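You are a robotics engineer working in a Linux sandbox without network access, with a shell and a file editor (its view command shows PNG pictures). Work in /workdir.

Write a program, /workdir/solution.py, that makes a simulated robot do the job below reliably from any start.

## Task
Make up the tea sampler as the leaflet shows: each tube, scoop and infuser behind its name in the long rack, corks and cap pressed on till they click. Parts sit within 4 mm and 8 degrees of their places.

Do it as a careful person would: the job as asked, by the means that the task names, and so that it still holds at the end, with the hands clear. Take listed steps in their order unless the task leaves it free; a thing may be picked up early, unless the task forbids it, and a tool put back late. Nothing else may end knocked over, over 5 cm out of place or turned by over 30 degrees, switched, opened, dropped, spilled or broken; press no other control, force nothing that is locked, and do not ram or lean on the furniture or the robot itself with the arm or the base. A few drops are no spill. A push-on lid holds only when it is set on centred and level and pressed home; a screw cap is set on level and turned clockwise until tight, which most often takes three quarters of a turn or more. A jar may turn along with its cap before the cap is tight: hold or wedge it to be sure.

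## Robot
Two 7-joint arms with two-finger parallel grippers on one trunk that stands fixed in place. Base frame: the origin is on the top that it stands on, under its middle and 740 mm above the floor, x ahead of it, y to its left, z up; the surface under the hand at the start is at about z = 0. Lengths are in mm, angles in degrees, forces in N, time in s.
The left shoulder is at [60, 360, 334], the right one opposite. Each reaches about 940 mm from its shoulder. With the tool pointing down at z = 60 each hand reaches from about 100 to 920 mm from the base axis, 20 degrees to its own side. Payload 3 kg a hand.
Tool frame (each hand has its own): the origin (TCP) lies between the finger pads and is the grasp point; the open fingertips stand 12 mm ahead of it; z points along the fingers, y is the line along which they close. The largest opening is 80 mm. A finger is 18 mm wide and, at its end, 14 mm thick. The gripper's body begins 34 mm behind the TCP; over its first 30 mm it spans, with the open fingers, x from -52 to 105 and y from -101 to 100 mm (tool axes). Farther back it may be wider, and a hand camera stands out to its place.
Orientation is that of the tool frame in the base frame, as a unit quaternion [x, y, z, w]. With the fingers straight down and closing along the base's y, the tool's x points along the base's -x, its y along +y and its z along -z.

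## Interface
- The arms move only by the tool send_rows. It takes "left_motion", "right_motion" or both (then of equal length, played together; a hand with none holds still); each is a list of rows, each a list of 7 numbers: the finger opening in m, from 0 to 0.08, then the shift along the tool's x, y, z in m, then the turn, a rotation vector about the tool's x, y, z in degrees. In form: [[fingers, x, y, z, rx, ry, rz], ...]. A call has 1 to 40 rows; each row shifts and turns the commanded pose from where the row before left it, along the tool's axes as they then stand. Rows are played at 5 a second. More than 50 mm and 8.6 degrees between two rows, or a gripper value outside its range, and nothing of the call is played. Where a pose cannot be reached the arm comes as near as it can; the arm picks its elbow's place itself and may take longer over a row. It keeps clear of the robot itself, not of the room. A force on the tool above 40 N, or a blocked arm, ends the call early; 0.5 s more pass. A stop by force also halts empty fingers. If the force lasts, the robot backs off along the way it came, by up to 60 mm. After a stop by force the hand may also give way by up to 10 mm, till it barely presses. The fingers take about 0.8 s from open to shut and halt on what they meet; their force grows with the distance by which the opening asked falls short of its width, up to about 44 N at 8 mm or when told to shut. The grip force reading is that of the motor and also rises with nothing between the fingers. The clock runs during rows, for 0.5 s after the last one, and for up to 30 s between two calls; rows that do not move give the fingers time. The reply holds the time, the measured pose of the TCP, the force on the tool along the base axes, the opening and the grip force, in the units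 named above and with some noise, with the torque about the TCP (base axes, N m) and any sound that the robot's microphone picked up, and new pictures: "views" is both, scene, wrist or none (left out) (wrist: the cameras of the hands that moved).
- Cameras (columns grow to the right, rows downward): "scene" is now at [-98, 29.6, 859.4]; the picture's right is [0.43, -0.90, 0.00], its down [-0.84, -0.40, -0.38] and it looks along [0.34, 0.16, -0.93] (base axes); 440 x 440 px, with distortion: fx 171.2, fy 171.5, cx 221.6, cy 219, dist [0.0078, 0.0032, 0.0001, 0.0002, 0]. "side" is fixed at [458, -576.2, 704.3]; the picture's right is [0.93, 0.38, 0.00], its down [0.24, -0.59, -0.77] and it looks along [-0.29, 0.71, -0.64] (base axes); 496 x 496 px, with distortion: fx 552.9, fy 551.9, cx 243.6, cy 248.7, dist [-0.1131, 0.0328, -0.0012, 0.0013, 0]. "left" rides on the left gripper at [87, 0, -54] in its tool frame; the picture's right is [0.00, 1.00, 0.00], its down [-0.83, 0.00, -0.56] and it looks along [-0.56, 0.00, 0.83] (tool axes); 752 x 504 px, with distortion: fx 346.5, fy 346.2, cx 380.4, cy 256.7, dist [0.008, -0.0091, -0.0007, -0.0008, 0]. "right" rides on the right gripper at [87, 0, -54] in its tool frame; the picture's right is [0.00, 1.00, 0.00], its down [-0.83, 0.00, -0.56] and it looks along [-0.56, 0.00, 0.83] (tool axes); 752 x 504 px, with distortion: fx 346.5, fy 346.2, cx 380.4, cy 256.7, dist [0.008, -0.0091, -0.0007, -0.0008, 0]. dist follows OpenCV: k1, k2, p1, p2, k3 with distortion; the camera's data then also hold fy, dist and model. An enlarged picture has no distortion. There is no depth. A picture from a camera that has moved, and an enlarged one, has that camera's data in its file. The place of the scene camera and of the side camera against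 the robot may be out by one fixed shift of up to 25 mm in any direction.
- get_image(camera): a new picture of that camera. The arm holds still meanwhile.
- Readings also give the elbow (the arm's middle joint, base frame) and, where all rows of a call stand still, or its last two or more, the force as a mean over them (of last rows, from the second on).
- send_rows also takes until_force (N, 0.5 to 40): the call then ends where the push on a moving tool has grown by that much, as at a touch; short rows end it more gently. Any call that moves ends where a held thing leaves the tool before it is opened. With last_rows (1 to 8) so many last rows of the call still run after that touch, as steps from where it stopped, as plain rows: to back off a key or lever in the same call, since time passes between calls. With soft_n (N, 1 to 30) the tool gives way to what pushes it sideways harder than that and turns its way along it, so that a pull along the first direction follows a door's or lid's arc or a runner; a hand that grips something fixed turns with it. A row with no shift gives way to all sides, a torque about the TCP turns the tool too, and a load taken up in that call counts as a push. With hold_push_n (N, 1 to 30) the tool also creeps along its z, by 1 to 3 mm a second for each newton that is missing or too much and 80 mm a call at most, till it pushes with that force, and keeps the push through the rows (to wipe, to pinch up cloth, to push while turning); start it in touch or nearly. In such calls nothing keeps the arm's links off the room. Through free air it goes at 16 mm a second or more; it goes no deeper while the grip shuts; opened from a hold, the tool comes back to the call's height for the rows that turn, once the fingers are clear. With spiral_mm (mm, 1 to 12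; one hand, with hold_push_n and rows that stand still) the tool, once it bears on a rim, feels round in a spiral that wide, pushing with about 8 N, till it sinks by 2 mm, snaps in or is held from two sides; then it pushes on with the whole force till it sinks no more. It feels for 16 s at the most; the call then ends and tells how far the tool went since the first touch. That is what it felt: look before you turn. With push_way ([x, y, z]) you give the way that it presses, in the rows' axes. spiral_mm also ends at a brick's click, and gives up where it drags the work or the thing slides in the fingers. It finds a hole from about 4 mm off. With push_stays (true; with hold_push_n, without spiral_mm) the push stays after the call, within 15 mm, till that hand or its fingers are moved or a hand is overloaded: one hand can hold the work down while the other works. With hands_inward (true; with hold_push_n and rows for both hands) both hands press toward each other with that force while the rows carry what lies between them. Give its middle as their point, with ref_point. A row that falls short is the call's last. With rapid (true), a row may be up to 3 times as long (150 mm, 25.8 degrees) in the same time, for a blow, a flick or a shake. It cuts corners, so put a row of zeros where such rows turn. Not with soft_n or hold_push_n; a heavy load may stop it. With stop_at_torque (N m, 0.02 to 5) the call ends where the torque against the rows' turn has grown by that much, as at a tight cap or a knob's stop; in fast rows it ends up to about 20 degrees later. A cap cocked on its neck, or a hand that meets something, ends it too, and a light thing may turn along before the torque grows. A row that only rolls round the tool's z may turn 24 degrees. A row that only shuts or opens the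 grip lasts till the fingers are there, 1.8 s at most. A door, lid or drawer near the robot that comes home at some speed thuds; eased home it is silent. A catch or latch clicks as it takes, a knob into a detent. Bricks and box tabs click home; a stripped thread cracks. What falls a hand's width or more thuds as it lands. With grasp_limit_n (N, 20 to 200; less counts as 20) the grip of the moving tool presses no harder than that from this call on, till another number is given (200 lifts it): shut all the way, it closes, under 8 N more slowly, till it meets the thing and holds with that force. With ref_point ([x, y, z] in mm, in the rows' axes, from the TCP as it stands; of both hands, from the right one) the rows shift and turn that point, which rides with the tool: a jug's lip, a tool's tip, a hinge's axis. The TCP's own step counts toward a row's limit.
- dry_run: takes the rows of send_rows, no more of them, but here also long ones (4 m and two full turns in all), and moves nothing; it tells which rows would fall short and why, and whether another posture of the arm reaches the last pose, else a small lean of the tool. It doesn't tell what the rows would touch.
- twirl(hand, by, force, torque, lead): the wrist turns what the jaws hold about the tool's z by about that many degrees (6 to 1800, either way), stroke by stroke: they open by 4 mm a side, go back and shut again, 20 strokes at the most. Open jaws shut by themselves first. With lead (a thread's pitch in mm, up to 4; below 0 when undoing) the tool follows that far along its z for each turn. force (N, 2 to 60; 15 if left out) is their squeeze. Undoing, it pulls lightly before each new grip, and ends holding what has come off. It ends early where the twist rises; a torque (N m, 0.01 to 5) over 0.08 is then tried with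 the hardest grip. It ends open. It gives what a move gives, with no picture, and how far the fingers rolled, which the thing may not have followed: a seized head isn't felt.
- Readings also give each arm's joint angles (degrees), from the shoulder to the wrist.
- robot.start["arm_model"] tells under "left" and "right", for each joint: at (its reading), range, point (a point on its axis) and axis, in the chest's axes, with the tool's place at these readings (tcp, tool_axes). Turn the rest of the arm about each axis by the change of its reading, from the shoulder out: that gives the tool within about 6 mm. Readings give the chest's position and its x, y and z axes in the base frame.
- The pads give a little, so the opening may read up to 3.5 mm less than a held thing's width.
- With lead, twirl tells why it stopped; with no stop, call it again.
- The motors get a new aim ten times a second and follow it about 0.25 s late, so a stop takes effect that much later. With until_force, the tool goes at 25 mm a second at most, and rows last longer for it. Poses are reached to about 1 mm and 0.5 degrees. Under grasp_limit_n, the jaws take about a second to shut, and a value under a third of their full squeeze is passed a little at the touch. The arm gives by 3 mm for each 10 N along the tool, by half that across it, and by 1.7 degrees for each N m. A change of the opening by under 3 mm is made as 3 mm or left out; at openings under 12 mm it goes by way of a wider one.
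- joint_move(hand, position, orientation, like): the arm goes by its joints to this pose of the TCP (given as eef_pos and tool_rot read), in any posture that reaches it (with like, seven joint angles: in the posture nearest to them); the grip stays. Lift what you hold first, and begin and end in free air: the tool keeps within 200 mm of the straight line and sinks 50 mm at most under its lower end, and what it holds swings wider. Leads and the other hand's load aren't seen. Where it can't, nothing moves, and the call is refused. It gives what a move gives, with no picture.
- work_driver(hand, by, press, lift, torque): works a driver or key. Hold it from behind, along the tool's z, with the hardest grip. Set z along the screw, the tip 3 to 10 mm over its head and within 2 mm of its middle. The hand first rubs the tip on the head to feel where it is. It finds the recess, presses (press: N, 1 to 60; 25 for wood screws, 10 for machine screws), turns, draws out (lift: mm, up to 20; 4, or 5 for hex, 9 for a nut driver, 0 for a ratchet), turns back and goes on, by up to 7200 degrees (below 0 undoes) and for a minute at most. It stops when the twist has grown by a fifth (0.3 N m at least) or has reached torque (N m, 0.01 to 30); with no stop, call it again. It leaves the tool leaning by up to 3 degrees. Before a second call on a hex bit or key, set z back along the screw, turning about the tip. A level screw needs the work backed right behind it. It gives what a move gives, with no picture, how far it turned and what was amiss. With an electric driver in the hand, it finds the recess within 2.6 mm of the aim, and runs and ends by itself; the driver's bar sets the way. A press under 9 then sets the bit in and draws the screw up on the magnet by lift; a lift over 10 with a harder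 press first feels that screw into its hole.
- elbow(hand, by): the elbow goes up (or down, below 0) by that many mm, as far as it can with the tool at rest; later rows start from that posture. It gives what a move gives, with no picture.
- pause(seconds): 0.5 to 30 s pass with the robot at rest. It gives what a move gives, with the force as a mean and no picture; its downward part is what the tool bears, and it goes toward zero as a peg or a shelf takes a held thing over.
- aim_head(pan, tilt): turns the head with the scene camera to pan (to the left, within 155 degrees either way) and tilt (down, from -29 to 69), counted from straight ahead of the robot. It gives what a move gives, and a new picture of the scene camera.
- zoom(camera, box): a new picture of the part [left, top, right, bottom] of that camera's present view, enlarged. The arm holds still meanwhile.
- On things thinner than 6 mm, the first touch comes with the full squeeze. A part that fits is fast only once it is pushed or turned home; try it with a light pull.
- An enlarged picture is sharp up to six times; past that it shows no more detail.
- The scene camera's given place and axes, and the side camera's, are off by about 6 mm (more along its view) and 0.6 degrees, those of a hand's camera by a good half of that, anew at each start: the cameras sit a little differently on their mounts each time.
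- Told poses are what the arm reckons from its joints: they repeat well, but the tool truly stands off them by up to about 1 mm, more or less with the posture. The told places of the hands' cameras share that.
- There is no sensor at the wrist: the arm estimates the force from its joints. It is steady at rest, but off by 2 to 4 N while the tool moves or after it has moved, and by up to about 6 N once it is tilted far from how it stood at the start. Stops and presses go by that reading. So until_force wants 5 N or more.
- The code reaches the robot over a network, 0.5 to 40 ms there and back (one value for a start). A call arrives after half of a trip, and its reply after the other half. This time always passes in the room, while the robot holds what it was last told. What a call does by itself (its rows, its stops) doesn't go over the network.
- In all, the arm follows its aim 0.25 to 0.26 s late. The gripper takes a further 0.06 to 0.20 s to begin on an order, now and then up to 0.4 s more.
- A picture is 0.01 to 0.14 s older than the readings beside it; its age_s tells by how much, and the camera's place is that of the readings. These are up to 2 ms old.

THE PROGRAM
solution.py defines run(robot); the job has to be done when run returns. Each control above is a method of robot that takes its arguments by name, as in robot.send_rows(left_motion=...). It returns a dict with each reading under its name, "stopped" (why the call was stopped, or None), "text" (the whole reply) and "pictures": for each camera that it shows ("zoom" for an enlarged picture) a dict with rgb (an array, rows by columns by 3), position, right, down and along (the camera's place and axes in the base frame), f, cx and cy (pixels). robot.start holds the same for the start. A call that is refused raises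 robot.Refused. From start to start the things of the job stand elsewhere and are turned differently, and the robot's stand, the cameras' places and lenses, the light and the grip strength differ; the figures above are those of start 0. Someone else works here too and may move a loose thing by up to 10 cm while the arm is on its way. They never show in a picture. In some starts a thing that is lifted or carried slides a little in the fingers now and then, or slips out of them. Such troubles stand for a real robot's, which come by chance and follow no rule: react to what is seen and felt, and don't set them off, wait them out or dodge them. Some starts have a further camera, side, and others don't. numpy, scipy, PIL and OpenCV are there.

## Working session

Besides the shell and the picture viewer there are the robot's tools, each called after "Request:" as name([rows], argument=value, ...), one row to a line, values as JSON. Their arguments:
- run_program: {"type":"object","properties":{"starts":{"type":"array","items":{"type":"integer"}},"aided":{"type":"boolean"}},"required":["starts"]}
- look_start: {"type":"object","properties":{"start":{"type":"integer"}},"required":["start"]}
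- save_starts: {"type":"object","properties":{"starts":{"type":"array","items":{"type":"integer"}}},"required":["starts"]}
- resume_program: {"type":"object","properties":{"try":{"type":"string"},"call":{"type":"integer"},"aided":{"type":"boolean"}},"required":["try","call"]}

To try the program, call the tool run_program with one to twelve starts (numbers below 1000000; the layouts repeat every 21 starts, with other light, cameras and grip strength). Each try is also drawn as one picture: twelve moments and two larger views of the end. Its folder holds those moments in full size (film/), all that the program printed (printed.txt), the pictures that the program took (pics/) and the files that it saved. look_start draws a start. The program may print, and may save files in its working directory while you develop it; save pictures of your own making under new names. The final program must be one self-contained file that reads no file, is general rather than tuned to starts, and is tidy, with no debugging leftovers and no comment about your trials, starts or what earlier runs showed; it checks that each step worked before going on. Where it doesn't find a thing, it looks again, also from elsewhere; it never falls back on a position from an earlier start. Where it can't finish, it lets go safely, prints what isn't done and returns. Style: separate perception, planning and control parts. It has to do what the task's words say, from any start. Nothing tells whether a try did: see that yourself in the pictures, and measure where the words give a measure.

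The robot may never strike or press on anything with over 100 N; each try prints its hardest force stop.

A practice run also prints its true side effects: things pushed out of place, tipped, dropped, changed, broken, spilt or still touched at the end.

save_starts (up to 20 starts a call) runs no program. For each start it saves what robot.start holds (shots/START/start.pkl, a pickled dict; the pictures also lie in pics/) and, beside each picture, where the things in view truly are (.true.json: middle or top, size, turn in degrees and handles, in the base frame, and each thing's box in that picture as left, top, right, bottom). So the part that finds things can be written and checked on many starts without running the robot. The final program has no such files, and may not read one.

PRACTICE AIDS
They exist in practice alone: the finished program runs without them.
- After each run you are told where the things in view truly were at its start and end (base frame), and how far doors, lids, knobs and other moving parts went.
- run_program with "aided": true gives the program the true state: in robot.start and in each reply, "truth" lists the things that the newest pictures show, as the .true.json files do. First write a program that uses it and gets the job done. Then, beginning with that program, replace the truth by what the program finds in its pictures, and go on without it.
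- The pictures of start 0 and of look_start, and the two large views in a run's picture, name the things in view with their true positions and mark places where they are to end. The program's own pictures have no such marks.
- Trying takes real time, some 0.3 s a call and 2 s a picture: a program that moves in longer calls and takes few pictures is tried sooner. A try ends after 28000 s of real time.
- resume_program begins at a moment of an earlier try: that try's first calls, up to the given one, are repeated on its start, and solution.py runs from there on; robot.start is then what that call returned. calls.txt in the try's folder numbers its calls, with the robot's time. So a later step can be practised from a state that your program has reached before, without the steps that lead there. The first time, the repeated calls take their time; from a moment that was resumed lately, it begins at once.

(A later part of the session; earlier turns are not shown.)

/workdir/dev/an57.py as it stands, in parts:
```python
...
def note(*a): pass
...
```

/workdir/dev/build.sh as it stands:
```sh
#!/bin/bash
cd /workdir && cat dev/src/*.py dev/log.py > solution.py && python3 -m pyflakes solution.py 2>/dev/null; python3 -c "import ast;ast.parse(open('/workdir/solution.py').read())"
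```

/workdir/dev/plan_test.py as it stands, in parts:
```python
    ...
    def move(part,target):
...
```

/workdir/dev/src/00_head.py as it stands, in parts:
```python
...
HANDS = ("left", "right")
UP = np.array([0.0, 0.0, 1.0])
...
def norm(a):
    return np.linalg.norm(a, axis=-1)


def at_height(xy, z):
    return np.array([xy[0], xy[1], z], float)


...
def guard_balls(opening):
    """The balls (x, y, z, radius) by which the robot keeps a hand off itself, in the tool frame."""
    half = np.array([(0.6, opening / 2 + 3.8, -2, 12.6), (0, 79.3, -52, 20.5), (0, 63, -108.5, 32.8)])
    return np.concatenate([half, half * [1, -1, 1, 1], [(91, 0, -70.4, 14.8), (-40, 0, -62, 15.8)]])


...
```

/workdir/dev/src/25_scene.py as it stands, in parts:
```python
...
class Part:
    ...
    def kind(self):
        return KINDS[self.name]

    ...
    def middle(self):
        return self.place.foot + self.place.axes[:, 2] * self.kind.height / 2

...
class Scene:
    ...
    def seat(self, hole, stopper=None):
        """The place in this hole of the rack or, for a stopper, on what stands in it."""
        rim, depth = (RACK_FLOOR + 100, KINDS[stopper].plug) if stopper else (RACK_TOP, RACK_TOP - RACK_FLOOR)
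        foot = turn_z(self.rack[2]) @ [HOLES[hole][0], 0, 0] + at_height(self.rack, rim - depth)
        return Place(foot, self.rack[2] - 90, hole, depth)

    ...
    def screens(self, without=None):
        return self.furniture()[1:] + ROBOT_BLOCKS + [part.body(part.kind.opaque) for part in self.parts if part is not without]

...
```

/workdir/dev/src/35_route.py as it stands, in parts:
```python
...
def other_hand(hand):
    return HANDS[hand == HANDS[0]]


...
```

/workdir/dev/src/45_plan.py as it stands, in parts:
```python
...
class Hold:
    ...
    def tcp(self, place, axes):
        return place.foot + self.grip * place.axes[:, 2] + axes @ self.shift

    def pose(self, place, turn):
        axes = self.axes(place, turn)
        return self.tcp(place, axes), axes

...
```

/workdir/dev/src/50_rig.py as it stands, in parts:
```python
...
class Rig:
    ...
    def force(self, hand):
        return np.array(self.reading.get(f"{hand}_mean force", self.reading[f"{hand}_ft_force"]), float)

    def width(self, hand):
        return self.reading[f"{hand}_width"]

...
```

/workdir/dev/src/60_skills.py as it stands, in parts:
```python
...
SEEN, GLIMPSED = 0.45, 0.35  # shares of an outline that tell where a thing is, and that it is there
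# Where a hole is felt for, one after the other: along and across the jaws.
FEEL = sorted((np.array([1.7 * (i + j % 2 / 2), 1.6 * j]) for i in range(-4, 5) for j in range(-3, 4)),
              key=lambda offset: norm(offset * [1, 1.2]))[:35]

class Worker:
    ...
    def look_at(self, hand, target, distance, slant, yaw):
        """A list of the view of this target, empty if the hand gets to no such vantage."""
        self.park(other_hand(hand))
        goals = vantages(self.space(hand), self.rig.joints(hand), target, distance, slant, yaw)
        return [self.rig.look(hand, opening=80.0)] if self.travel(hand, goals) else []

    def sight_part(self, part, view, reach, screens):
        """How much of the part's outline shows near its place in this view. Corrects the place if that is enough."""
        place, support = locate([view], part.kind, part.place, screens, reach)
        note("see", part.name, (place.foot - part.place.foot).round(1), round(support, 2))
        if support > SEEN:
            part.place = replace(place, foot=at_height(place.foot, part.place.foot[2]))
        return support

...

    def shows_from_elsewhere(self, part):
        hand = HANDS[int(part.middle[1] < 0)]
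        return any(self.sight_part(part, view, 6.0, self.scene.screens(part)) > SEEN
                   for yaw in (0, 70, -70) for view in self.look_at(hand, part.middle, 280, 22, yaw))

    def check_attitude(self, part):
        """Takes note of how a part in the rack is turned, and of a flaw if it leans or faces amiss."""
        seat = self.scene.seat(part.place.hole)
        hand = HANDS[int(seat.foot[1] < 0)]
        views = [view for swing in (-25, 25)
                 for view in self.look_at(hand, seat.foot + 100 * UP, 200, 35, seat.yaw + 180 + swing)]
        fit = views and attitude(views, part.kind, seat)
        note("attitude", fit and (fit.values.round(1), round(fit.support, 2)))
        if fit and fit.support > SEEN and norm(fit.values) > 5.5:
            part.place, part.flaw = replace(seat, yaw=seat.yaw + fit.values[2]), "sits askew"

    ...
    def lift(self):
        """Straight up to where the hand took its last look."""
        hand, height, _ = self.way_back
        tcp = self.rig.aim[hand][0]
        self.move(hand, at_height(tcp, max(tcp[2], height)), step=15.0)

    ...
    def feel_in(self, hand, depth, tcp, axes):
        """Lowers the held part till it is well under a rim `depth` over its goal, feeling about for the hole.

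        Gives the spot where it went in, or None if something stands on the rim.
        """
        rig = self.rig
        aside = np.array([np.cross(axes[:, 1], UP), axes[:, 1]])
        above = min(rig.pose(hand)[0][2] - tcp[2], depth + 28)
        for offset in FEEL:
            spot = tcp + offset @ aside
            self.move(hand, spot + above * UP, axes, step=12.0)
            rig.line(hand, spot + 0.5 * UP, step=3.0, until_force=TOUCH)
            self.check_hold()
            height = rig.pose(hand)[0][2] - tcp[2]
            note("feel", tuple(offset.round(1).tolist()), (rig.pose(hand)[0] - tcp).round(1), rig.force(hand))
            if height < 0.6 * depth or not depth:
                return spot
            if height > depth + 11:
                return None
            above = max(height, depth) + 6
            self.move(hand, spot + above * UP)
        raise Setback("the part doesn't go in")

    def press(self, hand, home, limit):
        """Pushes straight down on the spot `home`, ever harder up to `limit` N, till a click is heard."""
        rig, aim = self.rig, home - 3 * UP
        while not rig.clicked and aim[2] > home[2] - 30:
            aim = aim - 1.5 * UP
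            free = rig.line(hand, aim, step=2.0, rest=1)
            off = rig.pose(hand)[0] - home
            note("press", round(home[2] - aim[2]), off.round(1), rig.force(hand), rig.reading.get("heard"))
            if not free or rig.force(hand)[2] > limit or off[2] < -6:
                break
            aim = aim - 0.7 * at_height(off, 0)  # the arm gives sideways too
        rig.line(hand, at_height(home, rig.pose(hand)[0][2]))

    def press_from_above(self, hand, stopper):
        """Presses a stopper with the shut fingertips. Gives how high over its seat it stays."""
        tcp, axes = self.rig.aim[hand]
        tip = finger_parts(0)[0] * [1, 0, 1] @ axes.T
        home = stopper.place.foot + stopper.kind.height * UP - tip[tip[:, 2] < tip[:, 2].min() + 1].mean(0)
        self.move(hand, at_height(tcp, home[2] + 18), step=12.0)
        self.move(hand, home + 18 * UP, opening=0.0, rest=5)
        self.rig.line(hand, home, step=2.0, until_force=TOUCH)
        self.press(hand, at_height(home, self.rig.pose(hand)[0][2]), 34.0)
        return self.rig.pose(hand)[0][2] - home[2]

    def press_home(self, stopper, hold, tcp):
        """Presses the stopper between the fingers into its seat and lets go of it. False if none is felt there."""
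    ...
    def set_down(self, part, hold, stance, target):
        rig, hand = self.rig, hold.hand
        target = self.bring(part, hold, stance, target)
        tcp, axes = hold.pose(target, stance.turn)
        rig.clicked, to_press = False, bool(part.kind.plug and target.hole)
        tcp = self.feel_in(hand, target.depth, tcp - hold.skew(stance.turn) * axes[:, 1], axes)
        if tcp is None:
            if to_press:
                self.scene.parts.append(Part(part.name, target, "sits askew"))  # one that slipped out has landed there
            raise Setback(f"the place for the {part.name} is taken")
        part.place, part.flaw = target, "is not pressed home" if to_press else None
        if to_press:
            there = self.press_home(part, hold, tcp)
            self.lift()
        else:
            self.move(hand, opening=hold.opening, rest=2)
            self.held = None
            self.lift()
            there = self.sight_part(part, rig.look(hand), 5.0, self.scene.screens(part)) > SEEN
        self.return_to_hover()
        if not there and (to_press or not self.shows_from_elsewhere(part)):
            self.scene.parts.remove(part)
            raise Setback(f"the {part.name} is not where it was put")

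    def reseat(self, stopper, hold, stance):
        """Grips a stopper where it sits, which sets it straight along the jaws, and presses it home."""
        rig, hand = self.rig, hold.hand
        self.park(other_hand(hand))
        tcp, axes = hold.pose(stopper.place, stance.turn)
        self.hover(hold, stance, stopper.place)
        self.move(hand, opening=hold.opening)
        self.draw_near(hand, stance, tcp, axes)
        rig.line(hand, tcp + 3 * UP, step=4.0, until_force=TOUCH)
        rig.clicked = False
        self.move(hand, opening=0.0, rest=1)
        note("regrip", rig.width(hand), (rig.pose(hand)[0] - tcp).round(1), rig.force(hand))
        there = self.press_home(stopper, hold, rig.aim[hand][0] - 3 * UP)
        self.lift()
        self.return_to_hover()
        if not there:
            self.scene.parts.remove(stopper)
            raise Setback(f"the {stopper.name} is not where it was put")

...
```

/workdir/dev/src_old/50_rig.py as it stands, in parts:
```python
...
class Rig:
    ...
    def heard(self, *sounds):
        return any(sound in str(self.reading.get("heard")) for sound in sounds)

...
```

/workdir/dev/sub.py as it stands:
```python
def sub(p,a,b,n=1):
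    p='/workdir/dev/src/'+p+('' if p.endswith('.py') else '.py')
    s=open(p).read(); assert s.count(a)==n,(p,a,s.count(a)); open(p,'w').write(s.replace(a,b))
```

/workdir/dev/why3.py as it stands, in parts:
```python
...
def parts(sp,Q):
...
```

```bash
cd /workdir && python3 - <<'E'
import sys; sys.path.insert(0,'dev')
from sub import sub
S='60_skills'
sub(S,'''FEEL = sorted((np.array([1.7 * (i + j % 2 / 2), 1.6 * j]) for i in range(-4, 5) for j in range(-3, 4)),
              key=lambda offset: norm(offset * [1, 1.2]))[:35]''','''FEEL = sorted((np.array([1.7 * (i + j % 2 / 2), 1.6 * j]) for i in range(-7, 8) for j in range(-6, 7)),
              key=lambda offset: norm(offset * [1, 1.2]))[:100]''')
sub(S,'''    def shows_from_elsewhere(self, part):
        hand = HANDS[int(part.middle[1] < 0)]
        return any(self.sight_part(part, view, 6.0, self.scene.screens(part)) > SEEN
                   for yaw in (0, 70, -70) for view in self.look_at(hand, part.middle, 280, 22, yaw))
''','''    def views_of(self, target, distance, slant, yaws):
        """Views of the target, one after the other, each by the nearer hand or else by the other one."""
        near = HANDS[int(target[1] < 0)]
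        for yaw in yaws:
            yield from self.look_at(near, target, distance, slant, yaw) or self.look_at(other_hand(near), target, distance, slant, yaw)

    def is_gone(self, part):
        """Whether there are views of the part's place from elsewhere, and none of them shows it."""
        looked = False
        for view in self.views_of(part.middle, 280, 22, (0, 70, -70)):
            if self.sight_part(part, view, 6.0, self.scene.screens(part)) > GLIMPSED:
                return False
            looked = True
        return looked
''')
sub(S,'''        hand = HANDS[int(seat.foot[1] < 0)]
        views = [view for swing in (-25, 25)
                 for view in self.look_at(hand, seat.foot + 100 * UP, 200, 35, seat.yaw + 180 + swing)]
''','''        views = list(self.views_of(seat.foot + 100 * UP, 200, 35, (seat.yaw + 155, seat.yaw + 205)))
''')
sub(S,"if not there and (to_press or not self.shows_from_elsewhere(part)):","if not there and (to_press or self.is_gone(part)):")
sub(S,'''        Gives the spot where it went in, or None if something stands on the rim.
        """
        rig = self.rig
''','''        Gives the spot where it went in, or None if a stopper meets another one there.
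        """
        rig, touches = self.rig, []
''')
sub(S,'''            if height < 0.6 * depth or not depth:
                return spot
            if height > depth + 11:
                return None
            above = max(height, depth) + 6
''','''            touches.append(height)
            if not depth or height < 0.6 * depth or height < np.median(touches) - 0.6 * depth:  # it may have slid in the fingers
                return spot
            if height > depth + 11 and self.held[0].kind.plug:
                return None
            above = max(height, np.median(touches), depth) + 6
''')
sub(S,'''        """Pushes straight down on the spot `home`, ever harder up to `limit` N, till a click is heard."""
        rig, aim = self.rig, home - 3 * UP
''','''        """Pushes straight down towards the spot `home`, ever harder up to `limit` N, till a click is heard."""
        rig = self.rig
        aim = at_height(home, rig.pose(hand)[0][2] - 3)
''')
sub(S,"self.press(hand, at_height(home, self.rig.pose(hand)[0][2]), 34.0)","self.press(hand, home, 31.0)")
sub(S,'''        rig.clicked = False
        self.move(hand, opening=0.0, rest=1)
        note("regrip", rig.width(hand), (rig.pose(hand)[0] - tcp).round(1), rig.force(hand))
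        there = self.press_home(stopper, hold, rig.aim[hand][0] - 3 * UP)
        self.lift()
''','''        rig.clicked, there = False, True
        if rig.pose(hand)[0][2] < tcp[2] + 9:  # else a finger has come down on it
            self.move(hand, opening=0.0, rest=1)
            note("regrip", rig.width(hand), (rig.pose(hand)[0] - tcp).round(1), rig.force(hand))
            there = self.press_home(stopper, hold, tcp)
        self.lift()
''')
sub(S,'''            if to_press:
                self.scene.parts.append(Part(part.name, target, "sits askew"))  # one that slipped out has landed there
''','''            if to_press:  # one that slipped out has landed there
                self.scene.parts.append(Part(part.name, target, "sits askew"))
''')
sub('00_head',"(91, 0, -70.4, 14.8)","(91, 0, -70.4, 16.3)")
E
cat dev/plan_test.py; cat dev/slips.py
```

```text
import sys,time; sys.path.insert(0,'dev')
from data import *
exec(src()); np.set_printoptions(precision=2,suppress=True,linewidth=200)
def load(n):
    sc=pickle.load(open('dev/sd%d.pkl'%n,'rb')); sc.barred=[]; sc.drawn=set()
    if len(sc.named('cork'))>8: sc.parts=[p for p in sc.parts if not (p.name=='cork' and p.place.lying)]
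    return sc
def sim(n):
    sc=load(n); J={h:PARK for h in HANDS}; out=[]; t0=time.time()
    def do(part,c,end):
        h=c.hold.hand; J[other_hand(h)]=PARK; J[h]=c.put.hover; part.place=c.target
        out.append('%s%s%s%s%s'%(part.name[:2] if part.name!='cork' else 'k',h[0].upper(),c.hold.lean or '',c.hold.tip if c.hold.tip[0] else '','' if c.mark>=.5 else '(%.2f)'%c.mark)+end)
    def move(part,target):
        for k in range(3):
            d=part.kind.plug and clearing_drag(sc,part,J)
            if d: out.append('DRAG(%s %.2f)'%(d[1].hold.key[:2],d[1].mark)); sc.draw_stand(d[0],d[1].target.foot-d[0].place.foot)
            c=Planner(sc,part,J).plan(target)
            if not c or c.mark<.13: pickle.dump((sc,part,target),open('/tmp/hard_%d_%s_%d.pkl'%(n%21,part.name,len(out)),'wb'))
            if not c: out.append('%s NONE'%part.name[:5]); part.place=target; return
            do(part,c,'' if c.target is target else '>')
            if c.target is target: return
    for part in [p for p in sc.parts if p.kind.plug]:
        c=early_carry(sc,part,J)
        if c: do(part,c,'!')
    for t in TEAS: move(sc.named(t)[0],sc.seat(t))
    corks=sc.named('cork'); D=norm(np.array([c.middle for c in corks])[:,None]-[sc.seat(t).foot for t in TEAS])**2
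    for i,j in sorted(zip(*linear_sum_assignment(D)),key=lambda p:p[1]): move(corks[i],sc.seat(TEAS[j],'cork'))
    for t in ('scoop','infuser'): move(sc.named(t)[0],sc.seat(t))
    move(sc.named('cap')[0],sc.seat('infuser','cap'))
    print(n%21,round(time.time()-t0),' '.join(o for o in out if any(c in o for c in '(!>N')),flush=True)
if __name__=='__main__':
  for n in map(int,sys.argv[1:]): sim(n)
import pickle,glob,re,numpy as np,sys
n=0
for run in sorted(glob.glob('runs/0*_start*')):
    try: log=pickle.load(open(run+'/log.pkl','rb')); notes=open(run+'/notes.txt').read().split('\n')
    except Exception: continue
    if not any('CARRY' in l for l in notes) or int(run[5:8])<int(sys.argv[1]): continue
    n+=1; grip=None
    for i,(name,k,r,t) in enumerate(log):
        if 'left the tool' in (r.get('stopped') or ''):
            h='left' if 'left hand' in r['stopped'] else 'right'
            C=[l for l in notes if re.match(r'\d+ (CARRY|EARLY)',l) and int(l.split()[0])<=i]
            g=[int(l.split()[0]) for l in notes if re.match(r'\d+ grip',l) and int(l.split()[0])<=i][-1]; rg=log[g][2]
            print(run[5:],i,name[:5],C[-1].split()[2],'carry#',len(C),'rise',round(r[h+'_eef_pos'][2]-rg[h+'_eef_pos'][2]),'dxy',round(np.linalg.norm(np.subtract(r[h+'_eef_pos'],rg[h+'_eef_pos'])[:2])),'dt',round(r['time_s']-rg['time_s'],1),r.get('heard'))
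print(n,'runs')
```

```bash
cd /workdir && python3 - <<'E'
import sys; sys.path.insert(0,'dev')
from sub import sub
S='60_skills'
sub(S,'''            touches.append(height)
            if not depth or height < 0.6 * depth or height < np.median(touches) - 0.6 * depth:  # it may have slid in the fingers
                return spot
''','''            rim = np.median(touches or [depth])  # higher than it should be if the part has slid in the fingers
            if not depth or height < max(0.6 * depth, rim - 0.6 * depth):
                return spot
''')
sub(S,'''            above = max(height, np.median(touches), depth) + 6
''','''            touches.append(height)
            above = max(height, rim, depth) + 6
''')
E
(OMP_NUM_THREADS=1 timeout 560 python3 dev/plan_test.py 21 23 25 27 29 31 33 35 37 39 41 > /tmp/pa.txt 2>&1 &
OMP_NUM_THREADS=1 timeout 560 python3 dev/plan_test.py 22 24 26 28 30 32 34 36 38 40 > /tmp/pb.txt 2>&1; wait); sort -n /tmp/pa.txt /tmp/pb.txt | cut -c1-260
```

```text
0 406 kL> kR30(8, 3)(0.46)> kR30(0.49) kR-25(0.38) scL-55(0.20)
1 71 
2 116 kL-50>
3 172 kR30(4, 3)!
5 152 scR15>
7 88 caL15>
```

```bash
cd /workdir && python3 dev/slips.py 17 | cut -c1-110
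```

```text
017_start44 427 send_ cork carry# 13 rise 108 dxy 1 dt 2.3 None
017_start49 398 send_ cork carry# 13 rise 50 dxy 0 dt 1.4 None
018_start63 209 send_ cornflower carry# 7 rise 49 dxy 0 dt 1.2 None
018_start74 113 send_ rose carry# 3 rise 49 dxy 1 dt 1.3 None
018_start74 176 send_ chamomile carry# 5 rise 50 dxy 0 dt 1.2 None
018_start74 205 send_ chamomile carry# 6 rise 49 dxy 0 dt 1.3 None
020_start69 140 send_ lavender carry# 4 rise 50 dxy 1 dt 1.3 None
020_start83 604 joint cork carry# 20 rise 160 dxy 45 dt 24.3 thud
022_start103 391 joint cork carry# 13 rise 150 dxy 1 dt 3.4 thud
022_start96 295 send_ cork carry# 12 rise 150 dxy 0 dt 3.0 thud
022_start96 567 send_ cork carry# 18 rise 103 dxy 1 dt 2.3 None
022_start96 743 joint cork carry# 22 rise 159 dxy 110 dt 4.4 thud
022_start97 77 send_ rose carry# 2 rise 45 dxy 1 dt 1.2 None
025_start115 227 send_ rosehip carry# 7 rise 45 dxy 0 dt 1.2 None
025_start116 249 send_ lavender carry# 7 rise 42 dxy 0 dt 1.1 None
025_start118 157 send_ marigold carry# 5 rise 49 dxy 1 dt 1.3 None
025_start118 326 send_ cork carry# 11 rise 50 dxy 0 dt 1.4 None
025_start118 387 send_ cork carry# 13 rise 153 dxy 1 dt 3.0 thud
025_start96 184 send_ cornflower carry# 6 rise 49 dxy 0 dt 1.2 None
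025_start96 339 send_ cork carry# 12 rise 51 dxy 1 dt 1.5 None
61 runs
```

```bash
cd /workdir && ps aux --sort=-%cpu | head -6 | cut -c1-170; cat /tmp/pa.txt /tmp/pb.txt; grep -h "real" runs/025_*/notes.txt | tr '\n' ';'
```

```text
USER       PID %CPU %MEM    VSZ   RSS TTY      STAT START   TIME COMMAND
root      1308  0.4  0.0      0     0 ?        I    07:20   3:08 [kdamond.0]
root         1  0.3  0.3  67476 14468 ?        S<Ll 07:01   2:53 /process_api --firecracker-init --addr 0.0.0.0:2024 --max-ws-buffer-size 32768 --block-local-connections 
root     10678  0.0  0.0      0     0 ?        I    18:07   0:00 [kworker/0:2-virtio_vsock]
root       443  0.0  0.0   5552  1068 ?        Sl   07:01   0:07 line_io_tools/binary_backend --uid 1000 --gid 1000 --startup-timeout 60 --env {"AWS_CA_BUNDLE": "/etc/ssl
0 406 kL> kR30(8, 3)(0.46)> kR30(0.49) kR-25(0.38) scL-55(0.20)
2 116 kL-50>
1 71 
3 172 kR30(4, 3)!
5 152 scR15>
7 88 caL15>
646 real 1621 cpu 199;615 real 1920 cpu 380;656 real 1432 cpu 108;759 real 1989 cpu 267;1672 real 4463 cpu 798;599 real 1412 cpu 147;647 real 1477 cpu 116;647 real 1910 cpu 359;641 real 1355 cpu 88;670 real 1612 cpu 178;660 real 1532 cpu 134;746 real 1967 cpu 278;
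```

```bash
cd /workdir && sh dev/build.sh; (OMP_NUM_THREADS=1 nohup python3 dev/plan_test.py 27 25 29 31 35 37 39 41 > /tmp/pa.txt 2>&1 &) ; (OMP_NUM_THREADS=1 nohup python3 dev/plan_test.py 33 30 32 34 36 38 40 > /tmp/pb.txt 2>&1 &); grep -c . solution.py; tail -3 solution.py | cut -c1-100
```

```text
1850
    try: _run(spy)
    finally:
        _pk.dump(spy.log, open('log.pkl', 'wb')); note('real', round(_tm.time() - t), 'cpu', round(_
```

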